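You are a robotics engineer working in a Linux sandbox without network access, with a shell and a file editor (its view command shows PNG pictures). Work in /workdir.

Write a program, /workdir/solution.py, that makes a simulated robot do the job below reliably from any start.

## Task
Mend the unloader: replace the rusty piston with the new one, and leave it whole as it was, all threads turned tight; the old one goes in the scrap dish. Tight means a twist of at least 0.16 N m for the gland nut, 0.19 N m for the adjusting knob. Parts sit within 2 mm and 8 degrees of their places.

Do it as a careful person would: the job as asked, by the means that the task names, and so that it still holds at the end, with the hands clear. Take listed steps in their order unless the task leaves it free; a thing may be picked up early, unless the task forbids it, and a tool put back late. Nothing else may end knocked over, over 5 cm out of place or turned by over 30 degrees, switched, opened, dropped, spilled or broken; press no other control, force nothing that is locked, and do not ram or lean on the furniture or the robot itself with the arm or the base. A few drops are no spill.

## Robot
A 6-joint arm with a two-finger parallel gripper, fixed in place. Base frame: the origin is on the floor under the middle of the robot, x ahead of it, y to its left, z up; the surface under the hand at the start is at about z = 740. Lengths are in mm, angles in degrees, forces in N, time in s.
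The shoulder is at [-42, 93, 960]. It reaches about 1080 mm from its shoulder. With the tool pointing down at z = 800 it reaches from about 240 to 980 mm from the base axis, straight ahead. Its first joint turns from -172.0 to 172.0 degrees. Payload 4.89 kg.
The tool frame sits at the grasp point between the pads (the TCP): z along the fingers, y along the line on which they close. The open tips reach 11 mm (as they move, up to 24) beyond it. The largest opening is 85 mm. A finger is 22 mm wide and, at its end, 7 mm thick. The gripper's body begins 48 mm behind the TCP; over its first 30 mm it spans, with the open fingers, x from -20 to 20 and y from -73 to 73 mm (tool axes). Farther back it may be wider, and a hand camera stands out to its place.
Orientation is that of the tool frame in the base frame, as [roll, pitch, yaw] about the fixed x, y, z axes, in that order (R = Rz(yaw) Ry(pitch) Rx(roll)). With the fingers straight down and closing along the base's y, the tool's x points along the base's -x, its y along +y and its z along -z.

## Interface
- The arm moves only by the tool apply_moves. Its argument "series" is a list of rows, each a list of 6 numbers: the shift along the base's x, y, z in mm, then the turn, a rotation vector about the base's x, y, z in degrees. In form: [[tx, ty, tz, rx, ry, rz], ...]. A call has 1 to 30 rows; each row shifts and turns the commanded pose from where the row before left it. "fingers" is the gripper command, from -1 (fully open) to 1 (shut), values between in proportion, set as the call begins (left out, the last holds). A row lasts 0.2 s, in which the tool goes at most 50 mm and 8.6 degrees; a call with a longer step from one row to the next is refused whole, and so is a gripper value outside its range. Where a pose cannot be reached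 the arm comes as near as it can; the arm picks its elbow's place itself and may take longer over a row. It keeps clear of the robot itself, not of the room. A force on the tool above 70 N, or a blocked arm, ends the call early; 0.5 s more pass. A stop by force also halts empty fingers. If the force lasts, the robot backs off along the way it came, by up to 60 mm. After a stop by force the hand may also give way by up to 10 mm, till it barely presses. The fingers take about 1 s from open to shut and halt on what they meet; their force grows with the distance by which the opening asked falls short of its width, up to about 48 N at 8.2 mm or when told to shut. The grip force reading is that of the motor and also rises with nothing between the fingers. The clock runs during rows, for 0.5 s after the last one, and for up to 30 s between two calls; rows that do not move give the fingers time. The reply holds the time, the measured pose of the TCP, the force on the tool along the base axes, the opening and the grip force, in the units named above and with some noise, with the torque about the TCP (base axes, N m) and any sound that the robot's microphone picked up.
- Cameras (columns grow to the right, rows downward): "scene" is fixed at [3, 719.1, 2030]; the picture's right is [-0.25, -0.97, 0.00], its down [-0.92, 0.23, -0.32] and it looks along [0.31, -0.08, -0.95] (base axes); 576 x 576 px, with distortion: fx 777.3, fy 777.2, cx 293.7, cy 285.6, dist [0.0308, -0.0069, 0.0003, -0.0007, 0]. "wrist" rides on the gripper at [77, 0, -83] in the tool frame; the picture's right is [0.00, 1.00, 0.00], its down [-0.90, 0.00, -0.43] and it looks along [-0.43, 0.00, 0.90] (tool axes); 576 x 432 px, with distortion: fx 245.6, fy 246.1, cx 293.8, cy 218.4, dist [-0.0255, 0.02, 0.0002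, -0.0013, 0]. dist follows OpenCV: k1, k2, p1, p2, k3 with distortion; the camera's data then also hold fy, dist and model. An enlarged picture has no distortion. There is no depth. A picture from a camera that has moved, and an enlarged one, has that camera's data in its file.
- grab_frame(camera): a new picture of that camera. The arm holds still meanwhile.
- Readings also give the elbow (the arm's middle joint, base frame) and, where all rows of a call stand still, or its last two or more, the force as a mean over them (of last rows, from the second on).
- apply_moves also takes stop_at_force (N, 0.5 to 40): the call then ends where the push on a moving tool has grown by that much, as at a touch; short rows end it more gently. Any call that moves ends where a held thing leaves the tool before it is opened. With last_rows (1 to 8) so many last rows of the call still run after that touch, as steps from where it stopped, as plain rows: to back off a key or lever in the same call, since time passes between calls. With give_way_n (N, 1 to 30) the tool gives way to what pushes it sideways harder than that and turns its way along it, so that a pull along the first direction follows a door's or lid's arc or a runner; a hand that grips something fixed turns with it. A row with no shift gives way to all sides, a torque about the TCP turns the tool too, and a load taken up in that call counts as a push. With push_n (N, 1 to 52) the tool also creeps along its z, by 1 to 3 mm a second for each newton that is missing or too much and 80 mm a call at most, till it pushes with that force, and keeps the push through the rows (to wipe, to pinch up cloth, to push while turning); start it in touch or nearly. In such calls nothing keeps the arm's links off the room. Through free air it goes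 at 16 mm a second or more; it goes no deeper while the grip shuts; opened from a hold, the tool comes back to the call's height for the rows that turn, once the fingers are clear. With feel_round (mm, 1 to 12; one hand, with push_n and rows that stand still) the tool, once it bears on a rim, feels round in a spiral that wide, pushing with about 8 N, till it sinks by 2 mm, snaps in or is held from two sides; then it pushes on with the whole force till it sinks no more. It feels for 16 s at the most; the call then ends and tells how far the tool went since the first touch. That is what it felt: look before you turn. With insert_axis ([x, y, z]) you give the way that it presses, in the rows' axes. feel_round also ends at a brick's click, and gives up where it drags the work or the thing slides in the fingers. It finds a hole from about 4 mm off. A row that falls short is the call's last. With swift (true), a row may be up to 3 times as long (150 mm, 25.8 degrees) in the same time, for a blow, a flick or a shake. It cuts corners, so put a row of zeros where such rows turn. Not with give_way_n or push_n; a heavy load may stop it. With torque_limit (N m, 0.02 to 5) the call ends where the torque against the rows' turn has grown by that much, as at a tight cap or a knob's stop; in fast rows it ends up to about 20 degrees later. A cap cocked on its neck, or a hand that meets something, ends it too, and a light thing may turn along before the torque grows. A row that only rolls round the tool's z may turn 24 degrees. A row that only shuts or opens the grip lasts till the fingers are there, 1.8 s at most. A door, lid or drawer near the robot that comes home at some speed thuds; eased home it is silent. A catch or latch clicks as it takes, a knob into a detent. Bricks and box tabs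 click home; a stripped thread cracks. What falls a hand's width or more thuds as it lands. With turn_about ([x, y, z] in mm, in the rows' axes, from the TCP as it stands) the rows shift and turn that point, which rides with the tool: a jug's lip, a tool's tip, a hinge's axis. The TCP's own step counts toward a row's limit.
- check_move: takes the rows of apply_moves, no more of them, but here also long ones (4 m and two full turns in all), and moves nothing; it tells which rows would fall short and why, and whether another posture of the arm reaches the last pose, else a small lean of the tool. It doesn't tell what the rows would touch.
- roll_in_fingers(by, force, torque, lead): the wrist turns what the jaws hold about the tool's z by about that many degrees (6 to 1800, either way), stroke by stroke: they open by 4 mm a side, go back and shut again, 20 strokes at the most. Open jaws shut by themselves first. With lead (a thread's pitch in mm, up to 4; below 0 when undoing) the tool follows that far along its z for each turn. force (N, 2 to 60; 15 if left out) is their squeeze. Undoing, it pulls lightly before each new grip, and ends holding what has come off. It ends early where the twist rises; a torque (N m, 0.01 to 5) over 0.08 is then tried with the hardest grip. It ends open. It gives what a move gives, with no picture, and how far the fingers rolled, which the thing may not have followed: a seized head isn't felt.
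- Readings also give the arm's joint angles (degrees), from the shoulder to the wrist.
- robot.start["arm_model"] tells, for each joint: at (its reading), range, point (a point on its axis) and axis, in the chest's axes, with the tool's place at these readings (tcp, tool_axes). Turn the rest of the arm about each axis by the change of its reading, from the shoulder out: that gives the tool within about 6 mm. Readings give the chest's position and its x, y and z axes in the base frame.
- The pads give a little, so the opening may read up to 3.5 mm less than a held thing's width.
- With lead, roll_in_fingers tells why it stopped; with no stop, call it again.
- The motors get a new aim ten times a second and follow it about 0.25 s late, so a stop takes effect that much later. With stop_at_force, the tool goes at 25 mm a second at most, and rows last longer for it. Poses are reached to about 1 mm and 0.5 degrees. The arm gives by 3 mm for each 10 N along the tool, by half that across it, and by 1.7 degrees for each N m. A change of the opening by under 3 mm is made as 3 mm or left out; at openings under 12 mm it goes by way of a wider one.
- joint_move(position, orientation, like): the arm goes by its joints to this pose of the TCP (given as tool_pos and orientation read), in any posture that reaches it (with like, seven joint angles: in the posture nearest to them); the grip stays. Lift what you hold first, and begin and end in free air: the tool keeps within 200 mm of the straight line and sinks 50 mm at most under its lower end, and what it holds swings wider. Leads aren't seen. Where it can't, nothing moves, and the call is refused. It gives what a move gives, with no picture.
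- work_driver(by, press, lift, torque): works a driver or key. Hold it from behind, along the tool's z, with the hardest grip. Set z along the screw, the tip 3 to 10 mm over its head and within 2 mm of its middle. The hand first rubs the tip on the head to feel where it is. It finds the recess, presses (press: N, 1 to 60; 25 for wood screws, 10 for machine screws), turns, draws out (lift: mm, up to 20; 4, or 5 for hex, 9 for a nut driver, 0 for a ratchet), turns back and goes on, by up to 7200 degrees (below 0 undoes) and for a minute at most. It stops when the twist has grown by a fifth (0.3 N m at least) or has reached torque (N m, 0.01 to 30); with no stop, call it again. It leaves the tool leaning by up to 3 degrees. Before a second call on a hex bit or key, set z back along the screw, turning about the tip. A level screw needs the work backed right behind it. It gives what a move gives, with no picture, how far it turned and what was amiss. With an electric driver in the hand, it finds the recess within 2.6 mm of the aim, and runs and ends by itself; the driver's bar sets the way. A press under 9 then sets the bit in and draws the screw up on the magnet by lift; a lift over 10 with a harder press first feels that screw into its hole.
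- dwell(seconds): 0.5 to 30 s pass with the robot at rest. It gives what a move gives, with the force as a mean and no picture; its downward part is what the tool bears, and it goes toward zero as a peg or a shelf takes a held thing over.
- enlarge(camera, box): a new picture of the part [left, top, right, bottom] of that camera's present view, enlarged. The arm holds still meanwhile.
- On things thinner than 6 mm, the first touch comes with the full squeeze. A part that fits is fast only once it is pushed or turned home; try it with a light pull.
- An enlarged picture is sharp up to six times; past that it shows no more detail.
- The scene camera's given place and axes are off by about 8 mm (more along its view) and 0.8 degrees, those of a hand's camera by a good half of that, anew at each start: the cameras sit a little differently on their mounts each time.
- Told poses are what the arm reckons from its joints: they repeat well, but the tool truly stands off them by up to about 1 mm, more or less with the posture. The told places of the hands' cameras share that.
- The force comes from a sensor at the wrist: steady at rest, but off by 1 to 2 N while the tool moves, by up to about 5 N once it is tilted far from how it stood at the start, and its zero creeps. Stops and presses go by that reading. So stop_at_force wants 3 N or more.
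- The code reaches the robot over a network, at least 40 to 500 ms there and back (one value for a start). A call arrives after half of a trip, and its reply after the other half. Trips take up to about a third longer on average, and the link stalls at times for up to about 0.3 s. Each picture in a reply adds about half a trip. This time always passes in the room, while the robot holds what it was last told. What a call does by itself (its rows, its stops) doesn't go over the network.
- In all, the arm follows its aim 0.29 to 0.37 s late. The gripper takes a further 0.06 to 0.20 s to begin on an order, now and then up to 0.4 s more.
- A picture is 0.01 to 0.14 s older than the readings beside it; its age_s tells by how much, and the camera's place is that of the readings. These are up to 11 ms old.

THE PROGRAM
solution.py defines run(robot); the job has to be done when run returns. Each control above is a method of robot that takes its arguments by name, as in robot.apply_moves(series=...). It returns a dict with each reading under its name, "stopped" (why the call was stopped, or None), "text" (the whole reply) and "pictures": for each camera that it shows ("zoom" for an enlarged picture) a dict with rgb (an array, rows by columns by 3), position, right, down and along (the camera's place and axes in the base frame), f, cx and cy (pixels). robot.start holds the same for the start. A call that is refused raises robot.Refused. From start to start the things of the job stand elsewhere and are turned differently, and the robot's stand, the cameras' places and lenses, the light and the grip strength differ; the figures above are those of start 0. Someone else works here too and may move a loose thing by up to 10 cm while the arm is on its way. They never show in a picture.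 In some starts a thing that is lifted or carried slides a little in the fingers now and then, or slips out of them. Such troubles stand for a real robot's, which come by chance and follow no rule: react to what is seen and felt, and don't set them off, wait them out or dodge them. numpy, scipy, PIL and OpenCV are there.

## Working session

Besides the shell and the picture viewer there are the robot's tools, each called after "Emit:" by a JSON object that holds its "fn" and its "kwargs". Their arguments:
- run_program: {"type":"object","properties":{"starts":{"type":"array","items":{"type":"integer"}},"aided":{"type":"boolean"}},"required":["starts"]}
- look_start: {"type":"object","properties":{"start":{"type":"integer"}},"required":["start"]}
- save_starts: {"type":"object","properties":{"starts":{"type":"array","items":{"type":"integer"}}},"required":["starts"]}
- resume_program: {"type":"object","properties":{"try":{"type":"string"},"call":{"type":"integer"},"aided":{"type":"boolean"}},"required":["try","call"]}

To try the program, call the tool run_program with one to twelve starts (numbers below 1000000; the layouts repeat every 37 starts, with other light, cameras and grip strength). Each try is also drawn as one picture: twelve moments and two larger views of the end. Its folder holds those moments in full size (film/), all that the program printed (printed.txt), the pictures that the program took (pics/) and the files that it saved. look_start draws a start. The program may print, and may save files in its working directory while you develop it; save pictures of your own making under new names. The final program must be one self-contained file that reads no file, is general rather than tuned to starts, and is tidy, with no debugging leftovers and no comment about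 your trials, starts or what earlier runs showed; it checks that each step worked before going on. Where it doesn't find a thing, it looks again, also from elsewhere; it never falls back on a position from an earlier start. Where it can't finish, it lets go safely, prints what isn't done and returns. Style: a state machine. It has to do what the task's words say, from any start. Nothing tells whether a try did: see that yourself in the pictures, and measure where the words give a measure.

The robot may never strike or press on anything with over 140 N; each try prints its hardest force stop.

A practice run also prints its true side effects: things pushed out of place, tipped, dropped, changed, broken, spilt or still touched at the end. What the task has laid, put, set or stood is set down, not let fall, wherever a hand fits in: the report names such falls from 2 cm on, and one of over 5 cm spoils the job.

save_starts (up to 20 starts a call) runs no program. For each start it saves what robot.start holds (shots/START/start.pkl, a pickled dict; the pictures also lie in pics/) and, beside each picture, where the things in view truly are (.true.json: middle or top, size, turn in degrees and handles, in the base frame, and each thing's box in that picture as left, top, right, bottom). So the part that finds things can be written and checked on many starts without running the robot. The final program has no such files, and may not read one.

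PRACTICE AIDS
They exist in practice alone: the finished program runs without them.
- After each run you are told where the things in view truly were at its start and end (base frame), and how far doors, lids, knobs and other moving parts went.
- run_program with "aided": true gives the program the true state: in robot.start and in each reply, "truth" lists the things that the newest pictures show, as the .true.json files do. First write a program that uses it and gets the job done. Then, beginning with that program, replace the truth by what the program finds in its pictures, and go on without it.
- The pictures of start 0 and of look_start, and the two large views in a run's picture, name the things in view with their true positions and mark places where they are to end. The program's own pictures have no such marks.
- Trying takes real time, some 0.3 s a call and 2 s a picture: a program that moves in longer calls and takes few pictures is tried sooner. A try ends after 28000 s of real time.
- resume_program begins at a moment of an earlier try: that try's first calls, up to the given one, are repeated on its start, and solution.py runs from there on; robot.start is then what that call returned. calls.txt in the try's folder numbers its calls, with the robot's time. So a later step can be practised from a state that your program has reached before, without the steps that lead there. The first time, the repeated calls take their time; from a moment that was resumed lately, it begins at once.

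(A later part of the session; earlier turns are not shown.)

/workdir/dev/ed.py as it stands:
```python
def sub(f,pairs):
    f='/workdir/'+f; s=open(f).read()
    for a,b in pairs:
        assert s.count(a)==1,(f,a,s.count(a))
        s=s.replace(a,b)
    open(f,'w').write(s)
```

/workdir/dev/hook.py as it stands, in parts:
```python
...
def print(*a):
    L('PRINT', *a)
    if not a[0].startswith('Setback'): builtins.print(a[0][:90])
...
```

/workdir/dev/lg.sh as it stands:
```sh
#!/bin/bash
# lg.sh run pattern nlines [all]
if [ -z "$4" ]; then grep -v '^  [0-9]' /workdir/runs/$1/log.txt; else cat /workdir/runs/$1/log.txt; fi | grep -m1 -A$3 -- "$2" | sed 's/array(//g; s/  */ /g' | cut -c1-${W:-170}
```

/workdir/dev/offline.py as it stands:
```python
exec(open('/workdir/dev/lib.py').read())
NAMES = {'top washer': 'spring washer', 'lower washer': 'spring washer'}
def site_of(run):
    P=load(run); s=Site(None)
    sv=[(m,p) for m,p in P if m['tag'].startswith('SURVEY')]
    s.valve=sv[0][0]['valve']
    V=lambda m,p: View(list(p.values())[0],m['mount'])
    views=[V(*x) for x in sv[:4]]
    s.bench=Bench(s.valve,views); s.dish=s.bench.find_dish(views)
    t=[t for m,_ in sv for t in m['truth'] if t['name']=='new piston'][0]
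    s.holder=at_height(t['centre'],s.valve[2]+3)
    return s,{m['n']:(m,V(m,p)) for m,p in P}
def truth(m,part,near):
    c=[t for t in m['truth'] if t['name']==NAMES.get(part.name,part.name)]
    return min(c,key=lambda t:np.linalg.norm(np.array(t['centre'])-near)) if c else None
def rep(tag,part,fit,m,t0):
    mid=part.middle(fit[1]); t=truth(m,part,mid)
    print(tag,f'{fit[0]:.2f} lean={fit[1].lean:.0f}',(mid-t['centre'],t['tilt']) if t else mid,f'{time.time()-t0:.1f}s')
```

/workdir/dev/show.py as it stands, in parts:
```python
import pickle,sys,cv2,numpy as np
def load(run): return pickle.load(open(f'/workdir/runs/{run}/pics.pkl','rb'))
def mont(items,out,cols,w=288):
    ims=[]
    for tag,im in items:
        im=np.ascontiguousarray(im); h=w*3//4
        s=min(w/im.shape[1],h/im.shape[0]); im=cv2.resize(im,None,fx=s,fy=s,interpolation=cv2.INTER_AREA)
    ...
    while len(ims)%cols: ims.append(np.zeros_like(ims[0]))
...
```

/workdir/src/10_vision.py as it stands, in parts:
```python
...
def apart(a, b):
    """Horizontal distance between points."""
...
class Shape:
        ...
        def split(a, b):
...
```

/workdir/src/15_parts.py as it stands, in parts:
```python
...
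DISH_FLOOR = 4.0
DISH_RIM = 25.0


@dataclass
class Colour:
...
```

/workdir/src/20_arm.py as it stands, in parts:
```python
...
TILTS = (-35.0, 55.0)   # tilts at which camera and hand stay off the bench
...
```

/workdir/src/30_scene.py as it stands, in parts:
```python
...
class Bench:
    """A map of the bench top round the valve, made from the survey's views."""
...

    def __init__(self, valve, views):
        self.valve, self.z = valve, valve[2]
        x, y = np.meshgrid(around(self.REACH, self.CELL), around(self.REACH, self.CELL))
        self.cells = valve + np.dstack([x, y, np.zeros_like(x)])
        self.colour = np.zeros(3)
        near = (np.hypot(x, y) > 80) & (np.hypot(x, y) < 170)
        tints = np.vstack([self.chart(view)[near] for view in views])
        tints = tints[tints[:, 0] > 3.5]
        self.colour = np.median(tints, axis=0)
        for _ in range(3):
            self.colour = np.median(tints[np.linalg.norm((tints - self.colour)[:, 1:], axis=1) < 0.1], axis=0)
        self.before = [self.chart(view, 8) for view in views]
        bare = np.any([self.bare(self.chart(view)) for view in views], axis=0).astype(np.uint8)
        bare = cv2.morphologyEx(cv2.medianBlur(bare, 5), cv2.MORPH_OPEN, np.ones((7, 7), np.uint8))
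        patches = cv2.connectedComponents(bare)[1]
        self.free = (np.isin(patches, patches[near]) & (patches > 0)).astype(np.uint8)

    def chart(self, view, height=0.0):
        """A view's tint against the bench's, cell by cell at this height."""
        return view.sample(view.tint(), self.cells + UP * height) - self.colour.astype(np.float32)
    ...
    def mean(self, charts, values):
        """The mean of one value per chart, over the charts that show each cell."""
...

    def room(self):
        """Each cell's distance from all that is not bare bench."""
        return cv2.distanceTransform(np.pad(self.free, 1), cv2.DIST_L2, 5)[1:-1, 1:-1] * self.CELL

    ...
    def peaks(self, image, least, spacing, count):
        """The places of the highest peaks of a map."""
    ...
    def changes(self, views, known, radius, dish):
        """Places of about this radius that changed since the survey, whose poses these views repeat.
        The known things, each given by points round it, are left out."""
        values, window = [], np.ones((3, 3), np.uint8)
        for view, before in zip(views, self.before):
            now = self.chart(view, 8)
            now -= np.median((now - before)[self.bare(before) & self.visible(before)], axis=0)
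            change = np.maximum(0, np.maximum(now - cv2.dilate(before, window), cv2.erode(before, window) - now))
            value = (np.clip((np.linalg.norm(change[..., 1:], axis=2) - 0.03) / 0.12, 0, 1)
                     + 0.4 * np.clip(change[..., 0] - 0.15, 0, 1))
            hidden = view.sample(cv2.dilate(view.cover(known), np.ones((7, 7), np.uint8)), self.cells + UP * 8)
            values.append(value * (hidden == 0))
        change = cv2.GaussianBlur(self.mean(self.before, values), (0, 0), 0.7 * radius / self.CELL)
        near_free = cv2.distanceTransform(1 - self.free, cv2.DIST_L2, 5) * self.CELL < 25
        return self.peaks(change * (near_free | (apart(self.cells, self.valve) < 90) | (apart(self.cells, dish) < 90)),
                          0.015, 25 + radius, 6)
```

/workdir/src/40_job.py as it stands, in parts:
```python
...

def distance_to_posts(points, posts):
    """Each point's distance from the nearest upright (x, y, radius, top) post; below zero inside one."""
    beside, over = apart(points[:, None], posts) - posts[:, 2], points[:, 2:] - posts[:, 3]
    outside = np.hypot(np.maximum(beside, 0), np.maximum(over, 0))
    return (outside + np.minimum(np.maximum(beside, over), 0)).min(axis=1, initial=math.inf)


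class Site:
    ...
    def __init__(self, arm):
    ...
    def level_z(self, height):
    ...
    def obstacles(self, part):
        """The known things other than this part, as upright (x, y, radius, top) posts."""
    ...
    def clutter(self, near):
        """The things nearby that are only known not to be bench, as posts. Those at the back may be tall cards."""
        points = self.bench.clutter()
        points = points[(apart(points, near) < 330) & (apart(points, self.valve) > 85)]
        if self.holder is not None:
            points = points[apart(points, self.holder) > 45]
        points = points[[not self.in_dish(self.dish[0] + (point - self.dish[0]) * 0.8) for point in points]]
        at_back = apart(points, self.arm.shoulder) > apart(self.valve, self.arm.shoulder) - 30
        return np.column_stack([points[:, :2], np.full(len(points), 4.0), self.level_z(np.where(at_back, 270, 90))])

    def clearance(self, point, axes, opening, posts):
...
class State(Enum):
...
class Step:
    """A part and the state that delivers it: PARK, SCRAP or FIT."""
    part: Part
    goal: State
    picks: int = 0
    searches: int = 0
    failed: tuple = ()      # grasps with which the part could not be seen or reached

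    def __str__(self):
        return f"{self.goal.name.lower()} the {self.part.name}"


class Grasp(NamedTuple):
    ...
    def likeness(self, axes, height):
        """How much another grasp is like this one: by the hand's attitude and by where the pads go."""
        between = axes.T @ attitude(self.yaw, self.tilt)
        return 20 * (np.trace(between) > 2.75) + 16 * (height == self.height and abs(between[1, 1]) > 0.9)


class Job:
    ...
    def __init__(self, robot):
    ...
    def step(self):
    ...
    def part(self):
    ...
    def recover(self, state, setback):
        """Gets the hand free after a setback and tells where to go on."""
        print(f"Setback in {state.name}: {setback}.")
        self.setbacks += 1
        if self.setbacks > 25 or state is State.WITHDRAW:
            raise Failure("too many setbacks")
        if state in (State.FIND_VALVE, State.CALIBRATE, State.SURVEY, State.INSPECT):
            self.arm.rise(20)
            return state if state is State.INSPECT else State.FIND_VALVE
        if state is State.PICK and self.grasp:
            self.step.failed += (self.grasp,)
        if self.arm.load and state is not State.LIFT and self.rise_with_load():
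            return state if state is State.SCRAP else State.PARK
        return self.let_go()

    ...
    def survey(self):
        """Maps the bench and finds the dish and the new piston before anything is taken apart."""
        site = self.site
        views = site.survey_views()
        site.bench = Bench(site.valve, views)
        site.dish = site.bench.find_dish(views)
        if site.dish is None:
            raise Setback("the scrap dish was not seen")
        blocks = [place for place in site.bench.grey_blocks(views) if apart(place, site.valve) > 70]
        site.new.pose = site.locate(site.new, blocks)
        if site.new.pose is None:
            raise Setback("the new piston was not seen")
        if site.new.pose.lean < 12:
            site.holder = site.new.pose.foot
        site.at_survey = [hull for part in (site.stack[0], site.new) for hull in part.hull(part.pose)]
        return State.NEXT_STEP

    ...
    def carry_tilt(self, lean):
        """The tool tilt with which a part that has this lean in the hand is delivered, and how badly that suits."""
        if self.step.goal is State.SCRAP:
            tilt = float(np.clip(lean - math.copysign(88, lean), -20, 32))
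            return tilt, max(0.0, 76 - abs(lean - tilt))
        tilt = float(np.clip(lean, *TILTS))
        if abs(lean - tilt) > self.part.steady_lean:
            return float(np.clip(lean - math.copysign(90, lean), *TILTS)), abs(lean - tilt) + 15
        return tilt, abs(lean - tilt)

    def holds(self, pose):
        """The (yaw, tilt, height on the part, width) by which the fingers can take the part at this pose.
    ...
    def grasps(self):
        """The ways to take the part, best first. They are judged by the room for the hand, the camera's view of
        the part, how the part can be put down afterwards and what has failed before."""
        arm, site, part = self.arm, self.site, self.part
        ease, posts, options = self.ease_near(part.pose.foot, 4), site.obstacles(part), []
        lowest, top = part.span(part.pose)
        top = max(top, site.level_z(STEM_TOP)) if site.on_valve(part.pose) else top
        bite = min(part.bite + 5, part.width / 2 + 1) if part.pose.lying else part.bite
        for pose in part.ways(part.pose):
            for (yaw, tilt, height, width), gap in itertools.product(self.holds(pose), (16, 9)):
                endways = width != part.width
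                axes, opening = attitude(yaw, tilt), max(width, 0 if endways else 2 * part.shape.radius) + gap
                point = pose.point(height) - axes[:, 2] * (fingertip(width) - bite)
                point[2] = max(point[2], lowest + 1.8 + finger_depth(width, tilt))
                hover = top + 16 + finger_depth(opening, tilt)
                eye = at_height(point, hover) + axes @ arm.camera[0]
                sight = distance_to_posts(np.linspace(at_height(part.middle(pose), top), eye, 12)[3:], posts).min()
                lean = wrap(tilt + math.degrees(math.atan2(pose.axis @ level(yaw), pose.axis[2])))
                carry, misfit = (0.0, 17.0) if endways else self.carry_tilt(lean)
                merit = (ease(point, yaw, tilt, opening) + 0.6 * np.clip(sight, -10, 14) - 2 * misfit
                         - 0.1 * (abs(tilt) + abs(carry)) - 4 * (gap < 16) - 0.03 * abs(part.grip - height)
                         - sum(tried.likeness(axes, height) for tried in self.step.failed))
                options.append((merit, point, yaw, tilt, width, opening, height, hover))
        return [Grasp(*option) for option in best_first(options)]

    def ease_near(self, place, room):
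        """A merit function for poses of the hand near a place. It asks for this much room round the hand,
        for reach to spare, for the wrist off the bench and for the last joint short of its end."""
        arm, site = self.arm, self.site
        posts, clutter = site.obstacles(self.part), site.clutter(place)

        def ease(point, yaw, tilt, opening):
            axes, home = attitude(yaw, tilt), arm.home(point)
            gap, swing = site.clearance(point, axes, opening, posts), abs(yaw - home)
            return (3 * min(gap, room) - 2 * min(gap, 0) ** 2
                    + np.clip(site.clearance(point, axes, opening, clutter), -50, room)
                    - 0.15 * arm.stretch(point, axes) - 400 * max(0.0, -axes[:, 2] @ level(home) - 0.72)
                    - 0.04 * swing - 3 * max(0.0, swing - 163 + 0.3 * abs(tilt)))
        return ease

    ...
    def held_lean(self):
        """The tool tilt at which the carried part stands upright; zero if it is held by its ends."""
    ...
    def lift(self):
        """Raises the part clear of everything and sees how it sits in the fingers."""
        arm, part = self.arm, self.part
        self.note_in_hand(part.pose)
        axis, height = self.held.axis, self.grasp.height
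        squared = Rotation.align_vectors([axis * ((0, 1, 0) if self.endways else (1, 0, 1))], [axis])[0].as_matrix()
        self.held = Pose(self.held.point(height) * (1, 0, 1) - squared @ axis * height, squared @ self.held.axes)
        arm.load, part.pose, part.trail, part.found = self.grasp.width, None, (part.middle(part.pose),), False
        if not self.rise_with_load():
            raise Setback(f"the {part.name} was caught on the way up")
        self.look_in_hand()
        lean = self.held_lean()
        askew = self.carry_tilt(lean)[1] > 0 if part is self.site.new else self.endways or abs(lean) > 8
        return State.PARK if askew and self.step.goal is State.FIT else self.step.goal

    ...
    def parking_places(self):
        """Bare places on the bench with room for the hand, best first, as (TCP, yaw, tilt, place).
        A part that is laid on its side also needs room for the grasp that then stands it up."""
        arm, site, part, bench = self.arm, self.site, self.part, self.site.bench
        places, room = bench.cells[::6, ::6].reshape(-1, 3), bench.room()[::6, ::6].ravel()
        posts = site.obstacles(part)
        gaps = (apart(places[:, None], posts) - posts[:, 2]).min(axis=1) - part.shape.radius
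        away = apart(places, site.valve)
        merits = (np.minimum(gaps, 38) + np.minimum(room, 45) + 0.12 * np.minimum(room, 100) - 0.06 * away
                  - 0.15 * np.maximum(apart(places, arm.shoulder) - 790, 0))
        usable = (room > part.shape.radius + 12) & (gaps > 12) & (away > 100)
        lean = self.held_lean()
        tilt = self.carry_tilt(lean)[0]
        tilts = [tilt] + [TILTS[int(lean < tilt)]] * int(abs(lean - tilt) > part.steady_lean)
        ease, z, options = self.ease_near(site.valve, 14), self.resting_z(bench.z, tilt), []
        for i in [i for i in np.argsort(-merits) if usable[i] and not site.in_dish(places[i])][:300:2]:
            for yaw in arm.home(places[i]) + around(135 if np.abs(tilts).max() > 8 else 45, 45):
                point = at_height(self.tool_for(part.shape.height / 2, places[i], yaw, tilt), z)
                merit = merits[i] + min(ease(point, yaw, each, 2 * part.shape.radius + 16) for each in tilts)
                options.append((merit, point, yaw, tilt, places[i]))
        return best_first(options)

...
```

```bash
cd /workdir; W=150 bash dev/lg.sh 030_start7 "== PICK fit the gland nut" 105 | grep -v '^REST'; echo; W=150 bash dev/lg.sh 030_start13 "== PICK fit the gland nut" 125 | grep -v '^REST\|^HELD'
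```

```text
== PICK fit the gland nut n=281 t=667.8
PLAN [485.1 511. 767.5] yaw-home=-61 tilt=-35.0 (27, 47.0, 12, np.float64(799.0927855559502))
SEE 286 gland nut True 0.32 mid=[495.3 509.2 749.6] lean=0 err=[-0.7 0.2 0.6] tilt=0
== LIFT fit the gland nut n=289 t=687.6
PRINT Setback in LIFT: it slipped out of the fingers.
== SEARCH fit the gland nut n=293 t=696.9
SEE 301 gland nut True 0.42 mid=[496.5 509.2 748.6] lean=0 err=[-0.5 0.2 -0.4] tilt=0
== PICK fit the gland nut n=301 t=712.1
PLAN [486.1 511.2 767.5] yaw-home=-61 tilt=-35.0 (27, 47.0, 12, np.float64(799.0927855559502))
SEE 306 gland nut True 0.33 mid=[496.5 508.9 749.6] lean=0 err=[-0.5 -0.1 0.6] tilt=0
== LIFT fit the gland nut n=311 t=748.7
HELD 314 gland nut moved [0. 0. 0.] mid=[496.8 508.3 921.3] lean=0 err=[-0.2 0.3 0.3] tilt=0
== PARK fit the gland nut n=314 t=758.1
PLAN [261.3 524.5 766.8] yaw-home=0 tilt=55.0 ([255. , 508.2, 740.1]),)
HELD 318 gland nut moved [0. 0. 0.] mid=[254.1 507.4 785.2] lean=90 err=[ 0.1 -0.6 0.2] tilt=90
SEE 324 gland nut True 0.35 mid=[262.2 505.9 755.4] lean=90 err=[ 0.2 -0.1 1.4] tilt=90
== PICK fit the gland nut n=324 t=783.1
PLAN [262.2 505.9 769.1] yaw-home=91 tilt=0.0 (19, 35, 9.5, np.float64(809.7010806588557))
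SEE 329 gland nut True 0.41 mid=[262.8 505.1 755.4] lean=90 err=[ 0.8 -0.9 1.4] tilt=90
ENDWAYS
== LIFT fit the gland nut n=332 t=808.1
HELD 335 gland nut moved [0. 0. 0.] mid=[263.4 504.9 922. ] lean=90 err=[ 0.4 -0.1 2. ] tilt=90
== PARK fit the gland nut n=335 t=817.4
PLAN [290.9 640.4 768.6] yaw-home=45 tilt=0.0 ([291. , 640.2, 740.1]),)
HELD 339 gland nut moved [0. 0. 0.] mid=[291.3 640.6 787.4] lean=90 err=[ 0.3 -1.4 2.4] tilt=90
SEE 345 gland nut True 0.47 mid=[291.4 639.9 755.6] lean=90 err=[ 0.4 -1.1 1.6] tilt=90
== PICK fit the gland nut n=345 t=840.0
PLAN [291.4 639.9 769.3] yaw-home=45 tilt=0.0 (19, 35, 9.5, np.float64(809.8840751417173))
SEE 350 gland nut True 0.46 mid=[291.5 640.1 755.6] lean=90 err=[ 0.5 -0.9 1.6] tilt=90
ENDWAYS
== LIFT fit the gland nut n=353 t=862.4
HELD 356 gland nut moved [0. 0. 0.] mid=[291.5 639.4 921.7] lean=90 err=[ 0.5 -1.6 1.7] tilt=90
== PARK fit the gland nut n=356 t=871.6
PLAN [291.2 640.2 768.1] yaw-home=-45 tilt=0.0 ([291. , 640.2, 740.1]),)
HELD 360 gland nut moved [0. 0. 0.] mid=[291.9 640.4 787.2] lean=90 err=[-1.1 -0.6 2.2] tilt=90
SEE 366 gland nut True 0.49 mid=[292.2 640. 755.5] lean=90 err=[-0.8 0. 1.5] tilt=90
== PICK fit the gland nut n=366 t=895.0
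PLAN [292.2 640. 769.1] yaw-home=-45 tilt=0.0 (19, 35, 9.5, np.float64(809.7199482210564))
SEE 371 gland nut True 0.47 mid=[292.1 640.1 755.5] lean=90 err=[-0.9 0.1 1.5] tilt=90
ENDWAYS
== LIFT fit the gland nut n=374 t=917.0
HELD 377 gland nut moved [0. 0. 0.] mid=[292.4 639.5 921.5] lean=90 err=[-0.6 -0.5 2.5] tilt=90
== PARK fit the gland nut n=377 t=926.2
PLAN [291.2 640.2 768.4] yaw-home=-45 tilt=0.0 ([291. , 640.2, 740.1]),)
HELD 381 gland nut moved [0. 0. 0.] mid=[291.6 640. 786.9] lean=90 err=[-0.4 -0. 1.9] tilt=90
SEE 387 gland nut True 0.48 mid=[290.1 639.6 755.6] lean=90 err=[-0.9 -0.4 1.6] tilt=90
== PICK fit the gland nut n=387 t=947.0
PLAN [290.1 639.6 769.3] yaw-home=-45 tilt=0.0 (19, 35, 9.5, np.float64(809.8607037782682))
SEE 392 gland nut True 0.46 mid=[289.9 639.5 755.6] lean=90 err=[-1.1 -0.5 1.6] tilt=90
ENDWAYS
== LIFT fit the gland nut n=395 t=969.0
HELD 398 gland nut moved [0. 0. 0.] mid=[289.4 639.2 922.3] lean=90 err=[-0.6 -0.8 2.3] tilt=90
== PARK fit the gland nut n=398 t=978.2
PLAN [290.9 640.1 768.4] yaw-home=-45 tilt=0.0 ([291. , 640.2, 740.1]),)
HELD 402 gland nut moved [0. 0. 0.] mid=[291. 639.8 787.3] lean=90 err=[-1. -0.2 2.3] tilt=90
SEE 408 gland nut True 0.47 mid=[291.3 640.2 755.6] lean=90 err=[-0.7 -0.8 1.6] tilt=90
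== PICK fit the gland nut n=408 t=999.0
PLAN [291.3 640.2 769.3] yaw-home=-46 tilt=0.0 (19, 35, 9.5, np.float64(809.860841120938))
SEE 413 gland nut True 0.45 mid=[291.1 640.2 755.6] lean=90 err=[-0.9 -0.8 1.6] tilt=90
ENDWAYS
== LIFT fit the gland nut n=416 t=1021.2
HELD 419 gland nut moved [0. 0. 0.] mid=[291.1 640.5 922.3] lean=90 err=[-0.9 -0.5 2.3] tilt=90
== PARK fit the gland nut n=419 t=1030.5
PLAN [291.2 639.8 768. ] yaw-home=45 tilt=0.0 ([291. , 640.2, 740.1]),)
HELD 423 gland nut moved [0. 0. 0.] mid=[291. 640.7 787.5] lean=90 err=[-0. -1.3 2.5] tilt=90
SEE 429 gland nut True 0.46 mid=[291.1 640.6 755.6] lean=90 err=[ 0.1 -0.4 1.6] tilt=90
== PICK fit the gland nut n=429 t=1053.9
PLAN [291.1 640.6 769.3] yaw-home=45 tilt=0.0 (19, 35, 9.5, np.float64(809.860600746147))
SEE 434 gland nut True 0.47 mid=[290.8 640.9 755.6] lean=90 err=[-0.2 -0.1 1.6] tilt=90
ENDWAYS
== LIFT fit the gland nut n=437 t=1075.8
HELD 440 gland nut moved [0. 0. 0.] mid=[290.2 640.7 922.1] lean=90 err=[ 0.2 -0.3 2.1] tilt=90
== PARK fit the gland nut n=440 t=1085.0
PLAN [291.1 640.2 768.7] yaw-home=-45 tilt=0.0 ([291. , 640.2, 740.1]),)
HELD 444 gland nut moved [0. 0. 0.] mid=[290.2 639.5 787.1] lean=90 err=[-0.8 -0.5 2.1] tilt=90
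SEE 450 gland nut True 0.46 mid=[290.4 640. 755.6] lean=90 err=[-0.6 -0. 1.6] tilt=90
== PICK fit the gland nut n=450 t=1108.1
PLAN [290.4 640. 769.3] yaw-home=-46 tilt=0.0 (19, 35, 9.5, np.float64(809.837519683611))
SEE 455 gland nut True 0.46 mid=[290.6 639.8 755.6] lean=90 err=[-0.4 -0.2 1.6] tilt=90
ENDWAYS
== LIFT fit the gland nut n=458 t=1129.9
HELD 461 gland nut moved [0. 0. 0.] mid=[290.2 639.7 922.1] lean=90 err=[-0.8 -0.3 2.1] tilt=90
== PARK fit the gland nut n=461 t=1139.0
PLAN [290.9 640.1 768.5] yaw-home=-45 tilt=0.0 ([291. , 640.2, 740.1]),)
HELD 465 gland nut moved [0. 0. 0.] mid=[291. 640.2 787.1] lean=90 err=[-1. -0.8 2.1] tilt=90
SEE 471 gland nut True 0.48 mid=[291.2 640.5 755.6] lean=90 err=[-0.8 -0.5 1.6] tilt=90
== PICK fit the gland nut n=471 t=1160.6
PLAN [291.2 640.5 769.3] yaw-home=-45 tilt=0.0 (19, 35, 9.5, np.float64(809.8840643700688))

== PICK fit the gland nut n=299 t=636.0
PLAN [ 428.7 -647.6 767.6] yaw-home=-15 tilt=-35.0 (27, 47.0, 12, np.float64(799.1927855559502))
SEE 304 gland nut True 0.27 mid=[ 431.5 -657.6 749.7] lean=0 err=[-0.5 -0.6 0.7] tilt=0
== LIFT fit the gland nut n=307 t=654.8
== PARK fit the gland nut n=310 t=663.7
PLAN [ 444.6 -344.6 766.3] yaw-home=0 tilt=55.0 ([ 431.8, -333.1, 740.2]),)
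SEE 321 gland nut True 0.34 mid=[ 437. -327.4 755.7] lean=90 err=[-0. -0.4 1.7] tilt=90
== PICK fit the gland nut n=321 t=686.1
PLAN [ 437. -327.4 769.3] yaw-home=89 tilt=0.0 (19, 35, 9.5, np.float64(809.9231626753058))
SEE 326 gland nut True 0.45 mid=[ 436.6 -327.8 755.7] lean=90 err=[-0.4 -0.8 1.7] tilt=90
ENDWAYS
== LIFT fit the gland nut n=329 t=708.1
== PARK fit the gland nut n=332 t=716.9
PLAN [ 443.8 -669.2 769. ] yaw-home=-0 tilt=0.0 ([ 443.8, -669.1, 740.2]),)
SEE 342 gland nut True 0.48 mid=[ 444. -669.6 755.7] lean=90 err=[-1. 0.4 1.7] tilt=90
== PICK fit the gland nut n=342 t=738.3
PLAN [ 444. -669.6 769.4] yaw-home=-1 tilt=0.0 (19, 35, 9.5, np.float64(809.960855157051))
SEE 347 gland nut False 0.07 mid=[ 470.1 -676. 749.7] lean=180 notruth
PRINT Setback in PICK: the gland nut is not where it was.
== SEARCH fit the gland nut n=350 t=758.1
SEE 358 gland nut False 0.03 mid=[ 468.3 -646.4 765.5] lean=91 notruth
SEE 362 gland nut False 0.09 mid=[ 679.7 -505.2 843.3] lean=0 notruth
DISH ([ 577.8, -365.1, 740.2]), 30) [([579.0, -365.0, 744.0], -150.0)]
CHANGES [[ 397.8, -745.1]), [ 571.8, -387.1]), [ 707.8, -529.1]), [ 529.8, -369.1]), [ 519.8, -945.1]), [ 567.8, -351.1])] truth [('gland nut', [402.0
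SEE 380 gland nut True 0.43 mid=[ 402.4 -740.3 751.6] lean=90 err=[ 0.4 -0.3 -2.4] tilt=90
== PICK fit the gland nut n=380 t=826.6
PLAN [ 390.2 -746.2 764.5] yaw-home=-88 tilt=55.0 (27, 47.0, np.int64(12), np.float64(808.5905036046214))
SEE 385 gland nut True 0.32 mid=[ 402.2 -740.3 755.7] lean=90 err=[ 0.2 -0.3 1.7] tilt=90
== LIFT fit the gland nut n=390 t=859.9
== PARK fit the gland nut n=393 t=868.9
PLAN [ 473.3 -623.4 765.8] yaw-home=0 tilt=-35.0 ([ 479.8, -633.1, 740.2]),)
SEE 403 gland nut True 0.35 mid=[ 479.6 -632.9 749.7] lean=0 err=[ 0.6 -0.9 0.7] tilt=0
== PICK fit the gland nut n=403 t=892.0
PLAN [ 473.9 -630. 769.6] yaw-home=30 tilt=-20.0 (27, 47.0, 12, np.float64(799.2478360277983))
SEE 408 gland nut True 0.37 mid=[ 478.8 -632.1 749.7] lean=0 err=[-0.2 -0.1 0.7] tilt=0
== LIFT fit the gland nut n=411 t=910.3
== PARK fit the gland nut n=414 t=919.3
PLAN [ 571.6 -616. 769.3] yaw-home=0 tilt=-19.8 ([ 575.8, -621.1, 740.2]),)
SEE 424 gland nut True 0.38 mid=[ 575.7 -620.7 749.7] lean=0 err=[-0.3 0.3 0.7] tilt=0
== PICK fit the gland nut n=424 t=939.5
PLAN [ 576.3 -614.4 769.6] yaw-home=-45 tilt=-20.0 (27, 47.0, 12, np.float64(799.2478360277983))
SEE 429 gland nut True 0.38 mid=[ 575.7 -621.1 749.7] lean=0 err=[-0.3 -0.1 0.7] tilt=0
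== LIFT fit the gland nut n=432 t=957.8
== PARK fit the gland nut n=435 t=966.8
PLAN [ 571.3 -615.7 770.1] yaw-home=0 tilt=-20.1 ([ 575.8, -621.1, 740.2]),)
SEE 445 gland nut True 0.36 mid=[ 575.4 -621. 749.7] lean=0 err=[-0.6 0. 0.7] tilt=0
== PICK fit the gland nut n=445 t=986.7
PLAN [ 576. -614.7 769.6] yaw-home=-45 tilt=-20.0 (27, 47.0, 12, np.float64(799.2478360277983))
SEE 450 gland nut True 0.38 mid=[ 575.3 -620.6 749.7] lean=0 err=[-0.7 0.4 0.7] tilt=0
== LIFT fit the gland nut n=453 t=1005.0
== PARK fit the gland nut n=456 t=1014.0
PLAN [ 571.7 -616.2 769.7] yaw-home=0 tilt=-20.2 ([ 575.8, -621.1, 740.2]),)
SEE 466 gland nut True 0.38 mid=[ 574.8 -620.9 749.7] lean=0 err=[-0.2 0.1 0.7] tilt=0
== PICK fit the gland nut n=466 t=1033.9
PLAN [ 575.4 -614.6 769.6] yaw-home=-45 tilt=-20.0 (27, 47.0, 12, np.float64(799.2478360277983))
SEE 471 gland nut True 0.40 mid=[ 575. -620.9 749.7] lean=0 err=[-0. 0.1 0.7] tilt=0
== LIFT fit the gland nut n=474 t=1052.2
== PARK fit the gland nut n=477 t=1061.2
PLAN [ 571.3 -615.7 769.8] yaw-home=0 tilt=-20.0 ([ 575.8, -621.1, 740.2]),)
SEE 487 gland nut True 0.39 mid=[ 575.2 -621.2 749.7] lean=0 err=[-0.8 -0.2 0.7] tilt=0
== PICK fit the gland nut n=487 t=1081.3
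PLAN [ 575.8 -614.9 769.6] yaw-home=-45 tilt=-20.0 (27, 47.0, 12, np.float64(799.2478360277983))
SEE 492 gland nut True 0.38 mid=[ 575.3 -621.3 749.7] lean=0 err=[-0.7 -0.3 0.7] tilt=0
== LIFT fit the gland nut n=495 t=1099.6
== PARK fit the gland nut n=498 t=1108.6
PLAN [ 571.9 -616.4 769.5] yaw-home=0 tilt=-19.7 ([ 575.8, -621.1, 740.2]),)
SEE 508 gland nut True 0.37 mid=[ 575.6 -621.6 749.7] lean=0 err=[-0.4 0.4 0.7] tilt=0
== PICK fit the gland nut n=508 t=1128.7
PLAN [ 576.1 -615.3 769.6] yaw-home=-45 tilt=-20.0 (27, 47.0, 12, np.float64(799.2478360277983))
SEE 513 gland nut True 0.39 mid=[ 575.6 -621.5 749.7] lean=0 err=[-0.4 0.5 0.7] tilt=0
== LIFT fit the gland nut n=516 t=1147.1
== PARK fit the gland nut n=519 t=1156.0
PLAN [ 571.8 -616.3 769.6] yaw-home=0 tilt=-20.0 ([ 575.8, -621.1, 740.2]),)
SEE 529 gland nut True 0.38 mid=[ 575.3 -621.5 749.7] lean=0 err=[-0.7 -0.5 0.7] tilt=0
== PICK fit the gland nut n=529 t=1176.0
PRINT Cannot go on: too many tries to fit the gland nut.
== WITHDRAW fit the gland nut n=529 t=1176.0
PRINT Not done: fit the gland nut; fit the lower washer; fit the valve spring; fit the top washer; fit the adjusting knob.
```

View /workdir/runs/030_start13/film.png

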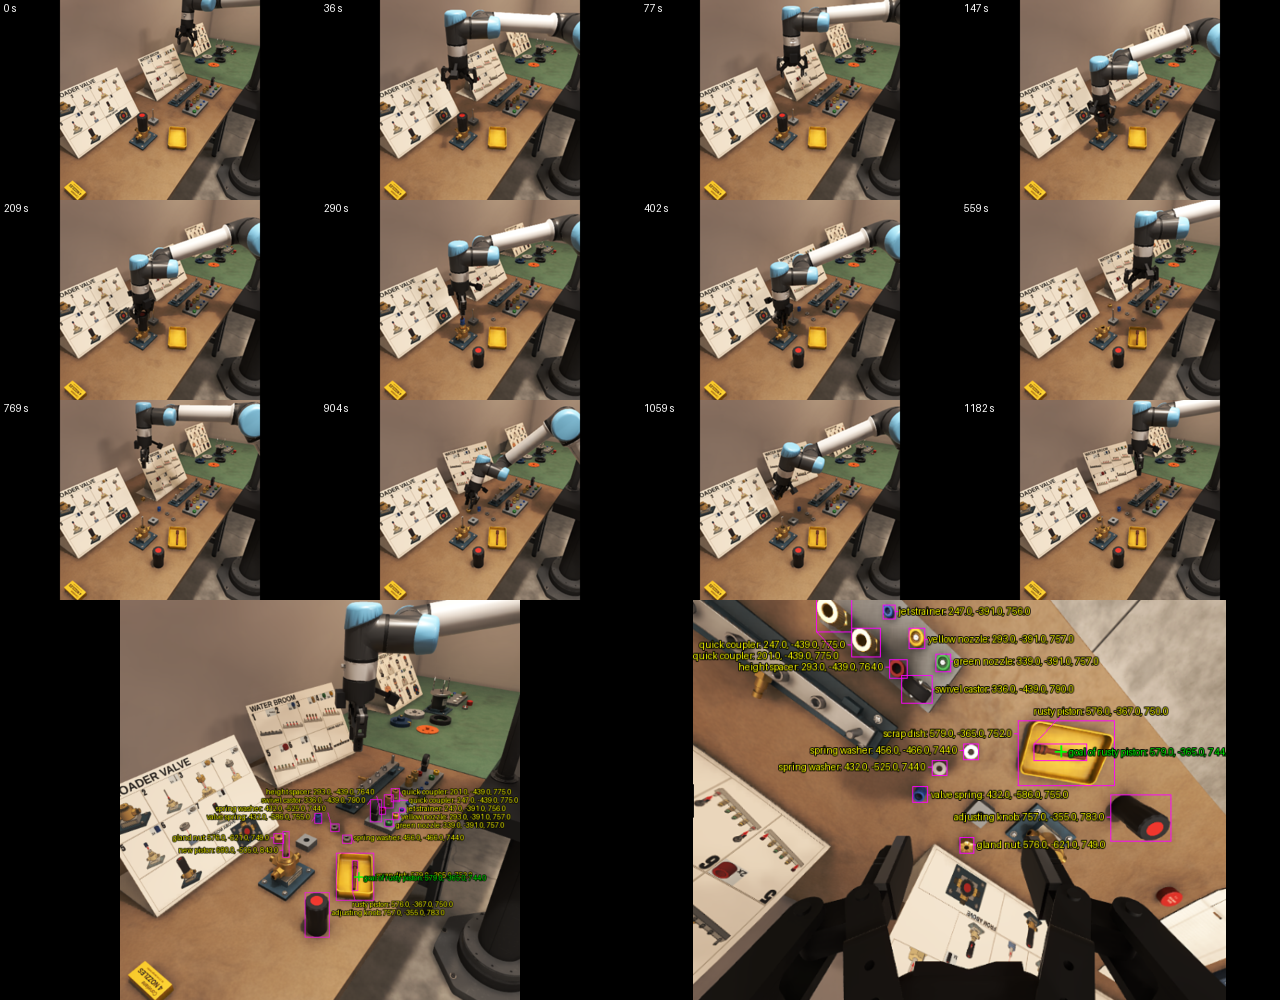

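```bash
cd /workdir; W=170 bash dev/lg.sh 030_start13 "== PICK fit the gland nut n=380" 28 all
```

```text
== PICK fit the gland nut n=380 t=826.6
PLAN [ 390.2 -746.2 764.5] yaw-home=-88 tilt=55.0 (27, 47.0, np.int64(12), np.float64(808.5905036046214))
 382 838.9 n=2 p=[397.5, -744.7, 1040.7] o=[-179.9, 0.1, 19.3] F=[-0.5, 0.1, 0.7] T=0.01 w=47.2 g=0.0 
 383 841.6 n=9 p=[390.7, -746.7, 938.4] o=[179.3, -53.9, 26.0] F=[2.4, 2.2, 6.1] T=-0.08 w=47.2 g=0.1 
 384 847.9 n=27 p=[390.4, -745.8, 808.8] o=[179.6, -55.1, 26.0] F=[-0.4, -0.3, 1.4] T=0.02 w=47.2 g=0.1 the wrist leant on something, up to 11 N
REST [ 402.4 -740.3 755.7] 1.2s
SEE 385 gland nut True 0.32 mid=[ 402.2 -740.3 755.7] lean=90 err=[ 0.2 -0.3 1.7] tilt=90
 386 850.8 n=1 p=[390.3, -745.9, 809.0] o=[179.6, -55.1, 26.1] F=[-0.6, -0.3, 1.4] T=0.02 w=47.2 g=0.0 
 387 853.7 n=10 p=[390.5, -746.7, 774.8] o=[179.5, -54.8, 26.2] F=[-0.3, -0.2, 1.0] T=0.01 w=47.2 g=0.0 the wrist leant on something, up to 18 N
 388 856.6 n=16 p=[390.2, -746.0, 761.2] o=[-179.9, -55.1, 25.7] F=[-0.2, -0.7, 4.8] T=0.09 w=47.2 g=0.0 the wrist leant on something, up to 17 N | stopped in row 11: FOR
 389 857.9 n=2 p=[390.2, -746.0, 763.8] o=[-179.8, -54.9, 25.6] F=[0.1, -0.1, 0.3] T=0.01 w=47.2 g=0.1 
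 390 859.9 n=2 p=[390.1, -746.1, 763.9] o=[-179.9, -54.9, 25.6] F=[0.0, -0.3, 0.51] T=0.04 w=31.2 g=35.0 
== LIFT fit the gland nut n=390 t=859.9
 391 866.8 n=30 p=[390.5, -745.7, 910.8] o=[-179.8, -54.9, 25.6] F=[-0.1, -0.7, 0.4] T=0.04 w=31.2 g=35.4 
 392 868.9 n=6 p=[390.7, -745.9, 935.7] o=[-179.9, -54.9, 25.6] F=[0.1, 0.1, -0.5] T=-0.01 w=31.2 g=35.3 
HELD 393 gland nut moved [ 0. 0. -3.2] mid=[ 402.8 -740.1 924. ] lean=90 err=[-0.2 -0.1 -1. ] tilt=90
== PARK fit the gland nut n=393 t=868.9
PLAN [ 473.3 -623.4 765.8] yaw-home=0 tilt=-35.0 ([ 479.8, -633.1, 740.2]),)
 395 875.7 n=20 p=[474.1, -623.3, 936.8] o=[179.8, 35.0, 123.5] F=[0.3, -0.9, 2.3] T=0.0 w=31.2 g=35.0 
 396 882.4 n=29 p=[473.9, -623.7, 796.6] o=[179.9, 35.0, 123.4] F=[0.3, -0.7, 2.7] T=0.0 w=31.2 g=35.3 
HELD 397 gland nut moved [0. 0. 0.] mid=[ 480.4 -633.5 783.2] lean=0 err=[ 0.4 -0.5 0.2] tilt=0
 398 884.7 n=1 p=[473.2, -622.9, 791.2] o=[179.8, 35.0, 123.4] F=[0.1, -0.7, 2.6] T=0.03 w=31.2 g=35.2 
 399 886.8 n=6 p=[473.4, -622.8, 770.1] o=[179.8, 35.0, 123.4] F=[0.4, -0.6, 2.4] T=0.0 w=31.2 g=35.2 
 400 888.9 n=25 p=[473.6, -623.0, 765.4] o=[179.9, 35.0, 123.5] F=[0.1, -0.2, 3.5] T=0.0 w=31.2 g=34.8 stopped in row 7: FORCE
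 401 890.6 n=2 p=[473.6, -623.0, 765.5] o=[179.9, 35.0, 123.5] F=[-0.04, -0.02, 3.31] T=0.0 w=47.2 g=0.1 
 402 892.0 n=3 p=[473.5, -623.2, 799.0] o=[179.9, 35.0, 123.5] F=[0.6, 0.0, 2.0] T=-0.07 w=47.2 g=0.0 
SEE 403 gland nut True 0.35 mid=[ 479.6 -632.9 749.7] lean=0 err=[ 0.6 -0.9 0.7] tilt=0
== PICK fit the gland nut n=403 t=892.0
PLAN [ 473.9 -630. 769.6] yaw-home=30 tilt=-20.0 (27, 47.0, 12, np.float64(799.2478360277983))
```

```bash
cd /workdir; cat dev/lib.py; ls -d runs/02[2-9]*/pics.pkl runs/03*/pics.pkl | sed 's/.*start//; s/\/.*//' | sort -n | uniq | tr '\n' ' '
cat > /tmp/cards.py <<'E'
exec(open('/workdir/dev/offline.py').read())
import glob
seen={}
for f in sorted(glob.glob('/workdir/runs/02[2-9]*/pics.pkl')):
    r=f.split('/')[-2]; seen[int(r.split('start')[1])]=r
tiles=[]
for k,r in sorted(seen.items())[:20]:
    try: s,V=site_of(r)
    except Exception as e: print(r,e); continue
    b=s.bench
    charts=[b.chart(v) for m,v in list(V.values()) if m['tag'].startswith('SURVEY')][:4]
    white=b.mean(charts,[(c[...,0]>0.1)&(c[...,2]>0.08) for c in charts])
    w=cv2.blur(white,(25,25))
    room=cv2.distanceTransform(1-b.free,cv2.DIST_L2,5)*2
    tall=(w>0.4)&(room>26)
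    img=np.dstack([white*255,b.free*120+tall*100,tall*255]).astype(np.uint8)
    cv2.circle(img,(220,220),14,(255,255,255),-1); cv2.putText(img,str(k),(5,30),0,1,(255,255,255),2)
    tiles.append(cv2.resize(img,(300,300),interpolation=cv2.INTER_AREA))
while len(tiles)%5: tiles.append(tiles[0]*0)
cv2.imwrite('/tmp/cards.png',np.vstack([np.hstack(tiles[i:i+5]) for i in range(0,len(tiles),5)]))
E
python3 /tmp/cards.py
```

```text
import glob,json,sys,time
for f in sorted(glob.glob('/workdir/src/[0-9]*.py')): exec(open(f).read())
sys.path.insert(0,'/workdir/dev')
from show import *
np.set_printoptions(precision=2,suppress=True,linewidth=170)
def draw(v,sh,pose,above=-1,col=(0,255,0),im=None):
    im=v.rgb.astype(np.uint8).copy() if im is None else im
    a,b=(v.project(pose.foot+p@pose.axes.T) for p in sh.outline((v.eye-pose.foot)@pose.axes,above))
    for p in (a+b)/2: cv2.circle(im,(int(round(p[0]*4)),int(round(p[1]*4))),7,col,-1,cv2.LINE_AA,2)
    return im
0 1 2 3 4 5 6 7 8 9 10 11 12 13 14 15 16 17 18 19 41 45 47 49 
```

View /tmp/cards.png

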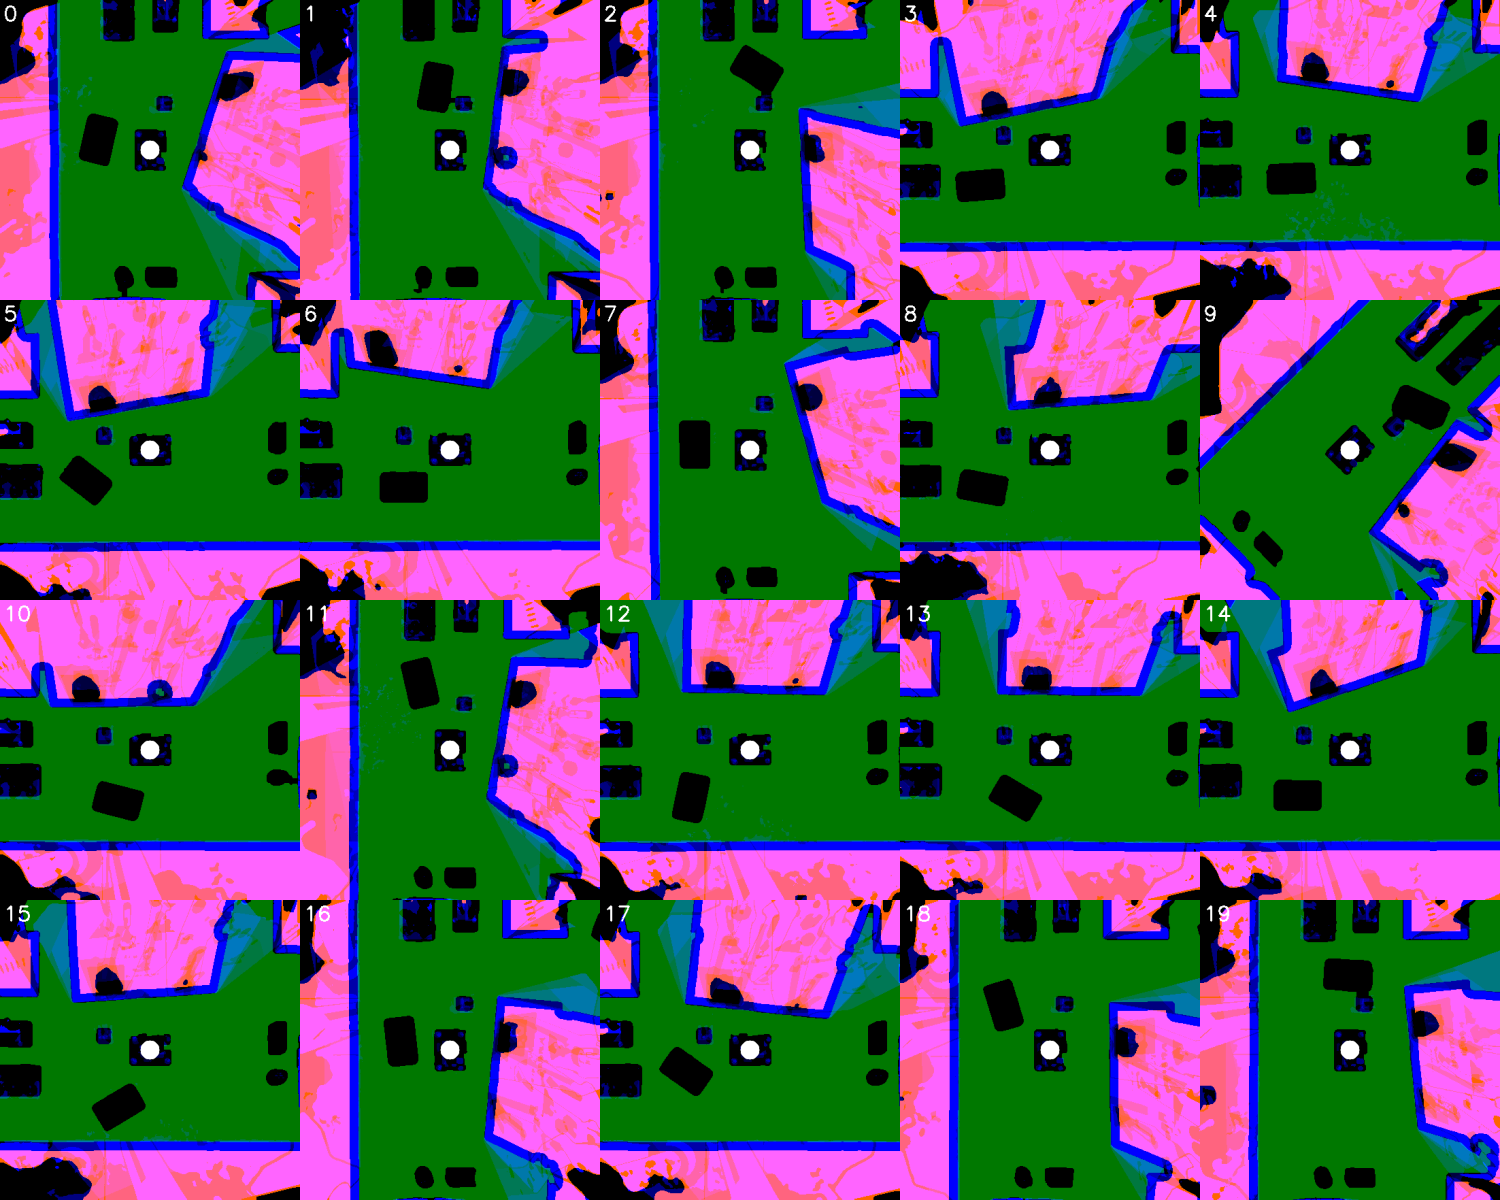

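```bash
cd /workdir; cat > /tmp/e5.py <<'E'
exec(open('dev/ed.py').read())
sub('src/30_scene.py',[
("    def __init__(self, valve, views):\n","    def __init__(self, valve, views, shoulder):\n"),
("""        bare = np.any([self.bare(self.chart(view)) for view in views], axis=0).astype(np.uint8)
""","""        charts = [self.chart(view) for view in views]
        bare = np.any([self.bare(chart) for chart in charts], axis=0).astype(np.uint8)
"""),
("""(patches > 0)).astype(np.uint8)

""","""(patches > 0)).astype(np.uint8)
        self.cards = self.find_cards(charts, shoulder)

"""),
("""    def room(self):
""","""    def depth(self):
        \"\"\"Each cell's distance from the bare bench.\"\"\"
        return cv2.distanceTransform(1 - self.free, cv2.DIST_L2, 5) * self.CELL

    def find_cards(self, charts, shoulder):
        \"\"\"Points where leaflets stand tall: well inside the wide white patches, but for the floor by the robot.\"\"\"
        white = self.mean(charts, [(chart[..., 0] > 0.1) & (chart[..., 2] > 0.08) for chart in charts])
        count, patches = cv2.connectedComponents((self.depth() > 30).astype(np.uint8))
        floor = patches.flat[np.where(patches > 0, apart(self.cells, shoulder), math.inf).argmin()]
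        cards = [i for i in range(1, count) if i != floor and white[patches == i].mean() > 0.4]
        return self.cells[::7, ::7][np.isin(patches[::7, ::7], cards)]

    def room(self):
"""),
("""        near_free = cv2.distanceTransform(1 - self.free, cv2.DIST_L2, 5) * self.CELL < 25
        return self.peaks(change * (near_free | (apart(self.cells, self.valve) < 90) | (apart(self.cells, dish) < 90)),
                          0.015, 25 + radius, 6)
""","""        open_to_parts = (self.depth() < 25) | (apart(self.cells, self.valve) < 90) | (apart(self.cells, dish) < 90)
        return self.peaks(change * open_to_parts, 0.015, 25 + radius, 6)
"""),
])
sub('src/15_parts.py',[
("DISH_RIM = 25.0\n","DISH_RIM = 25.0\nCLUTTER_TOP = 90.0      # of the other things on the bench\nCARD_TOP = 270.0        # of the leaflets that stand on it\n"),
])
sub('src/40_job.py',[
("""        \"\"\"The things nearby that are only known not to be bench, as posts. Those at the back may be tall cards.\"\"\"
""","""        \"\"\"The things nearby that are only known not to be bench, as posts.\"\"\"
"""),
("""        at_back = apart(points, self.arm.shoulder) > apart(self.valve, self.arm.shoulder) - 30
        return np.column_stack([points[:, :2], np.full(len(points), 4.0), self.level_z(np.where(at_back, 270, 90))])
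""","""        return posts_at(points, 4.0, self.level_z(CLUTTER_TOP))

    def cards(self, near):
        \"\"\"The standing leaflets nearby, as posts.\"\"\"
        return posts_at(self.bench.cards[apart(self.bench.cards, near) < 420], 7.0, self.level_z(CARD_TOP))
"""),
("""def distance_to_posts(points, posts):
    \"\"\"Each point's distance from the nearest upright (x, y, radius, top) post; below zero inside one.\"\"\"
""","""def posts_at(points, radius, top):
    \"\"\"Upright (x, y, radius, top) posts at these points.\"\"\"
    return np.column_stack([points[:, :2], np.full((len(points), 2), (radius, top))])


def distance_to_posts(points, posts):
    \"\"\"Each point's distance from the nearest post; below zero inside one.\"\"\"
"""),
("Bench(site.valve, views)","Bench(site.valve, views, self.arm.shoulder)"),
("posts, clutter = site.obstacles(self.part), site.clutter(place)","posts, clutter = np.vstack([site.obstacles(self.part), site.cards(place)]), site.clutter(place)"),
# extra parking counts
("""        tilt = float(np.clip(lean, *TILTS))
        if abs(lean - tilt) > self.part.steady_lean:
            return float(np.clip(lean - math.copysign(90, lean), *TILTS)), abs(lean - tilt) + 15
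        return tilt, abs(lean - tilt)
""","""        tilt = float(np.clip(lean, *TILTS))
        misfit = abs(lean - tilt) + 15 * (self.step.goal is State.FIT and self.part is not self.site.new and abs(lean) > 8)
        if abs(lean - tilt) > self.part.steady_lean:
            return float(np.clip(lean - math.copysign(90, lean), *TILTS)), misfit + 15
        return tilt, misfit
"""),
("""        \"\"\"The tool tilt with which a part that has this lean in the hand is delivered, and how badly that suits.\"\"\"
""","""        \"\"\"The tool tilt with which a part that has this lean in the hand is put down, and how badly that suits.
        Of the parts that go on the valve, only the piston can be fitted by a tilted hand.\"\"\"
"""),
("(0.0, 17.0) if endways","(0.0, 55.0) if endways"),
("""        lean = self.held_lean()
        askew = self.carry_tilt(lean)[1] > 0 if part is self.site.new else self.endways or abs(lean) > 8
""","""        self.step.failed = ()
        askew = self.carry_tilt(self.held_lean())[1] > 0 or self.endways
"""),
("+ 16 * (height == self.height","+ 30 * (height == self.height"),
("if state is State.PICK and self.grasp:","if state in (State.PICK, State.LIFT) and self.grasp:"),
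("grasps with which the part could not be seen or reached","grasps that went wrong since the part was last carried"),
("""        A part that is laid on its side also needs room for the grasp that then stands it up.\"\"\"
""","""        There has to be room for the next grasp too, which is a tilted one for a part that is laid on its side.\"\"\"
"""),
("""        away = apart(places, site.valve)
        merits = (np.minimum(gaps, 38) + np.minimum(room, 45) + 0.12 * np.minimum(room, 100) - 0.06 * away
                  - 0.15 * np.maximum(apart(places, arm.shoulder) - 790, 0))
""","""        away, from_cards = apart(places, site.valve), apart(places[:, None], bench.cards).min(axis=1, initial=170)
        merits = (np.minimum(gaps, 38) + np.minimum(room, 45) + 0.12 * np.minimum(room, 100) + 0.15 * from_cards
                  - 0.06 * away - 0.15 * np.maximum(apart(places, arm.shoulder) - 790, 0))
"""),
("""        tilts = [tilt] + [TILTS[int(lean < tilt)]] * int(abs(lean - tilt) > part.steady_lean)
""","""        tilts = [tilt, TILTS[int(lean < tilt)] if abs(lean - tilt) > part.steady_lean else 0.0]
"""),
])
sub('dev/offline.py',[("Bench(s.valve,views)","Bench(s.valve,views,np.array([-42.,93,960]))")])
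E
python3 /tmp/e5.py; bash dev/build.sh final; awk 'length>120{print FILENAME": "FNR": "$0}' src/*.py; ls shots | head -30; grep -n "shoulder\|arm_model" dev/*.py | head
```

```text
1719 solution.py
src/40_job.py: 521:         misfit = abs(lean - tilt) + 15 * (self.step.goal is State.FIT and self.part is not self.site.new and abs(lean) > 8)
0
1
10
11
12
13
14
15
16
17
18
19
2
3
4
5
6
7
8
9
```

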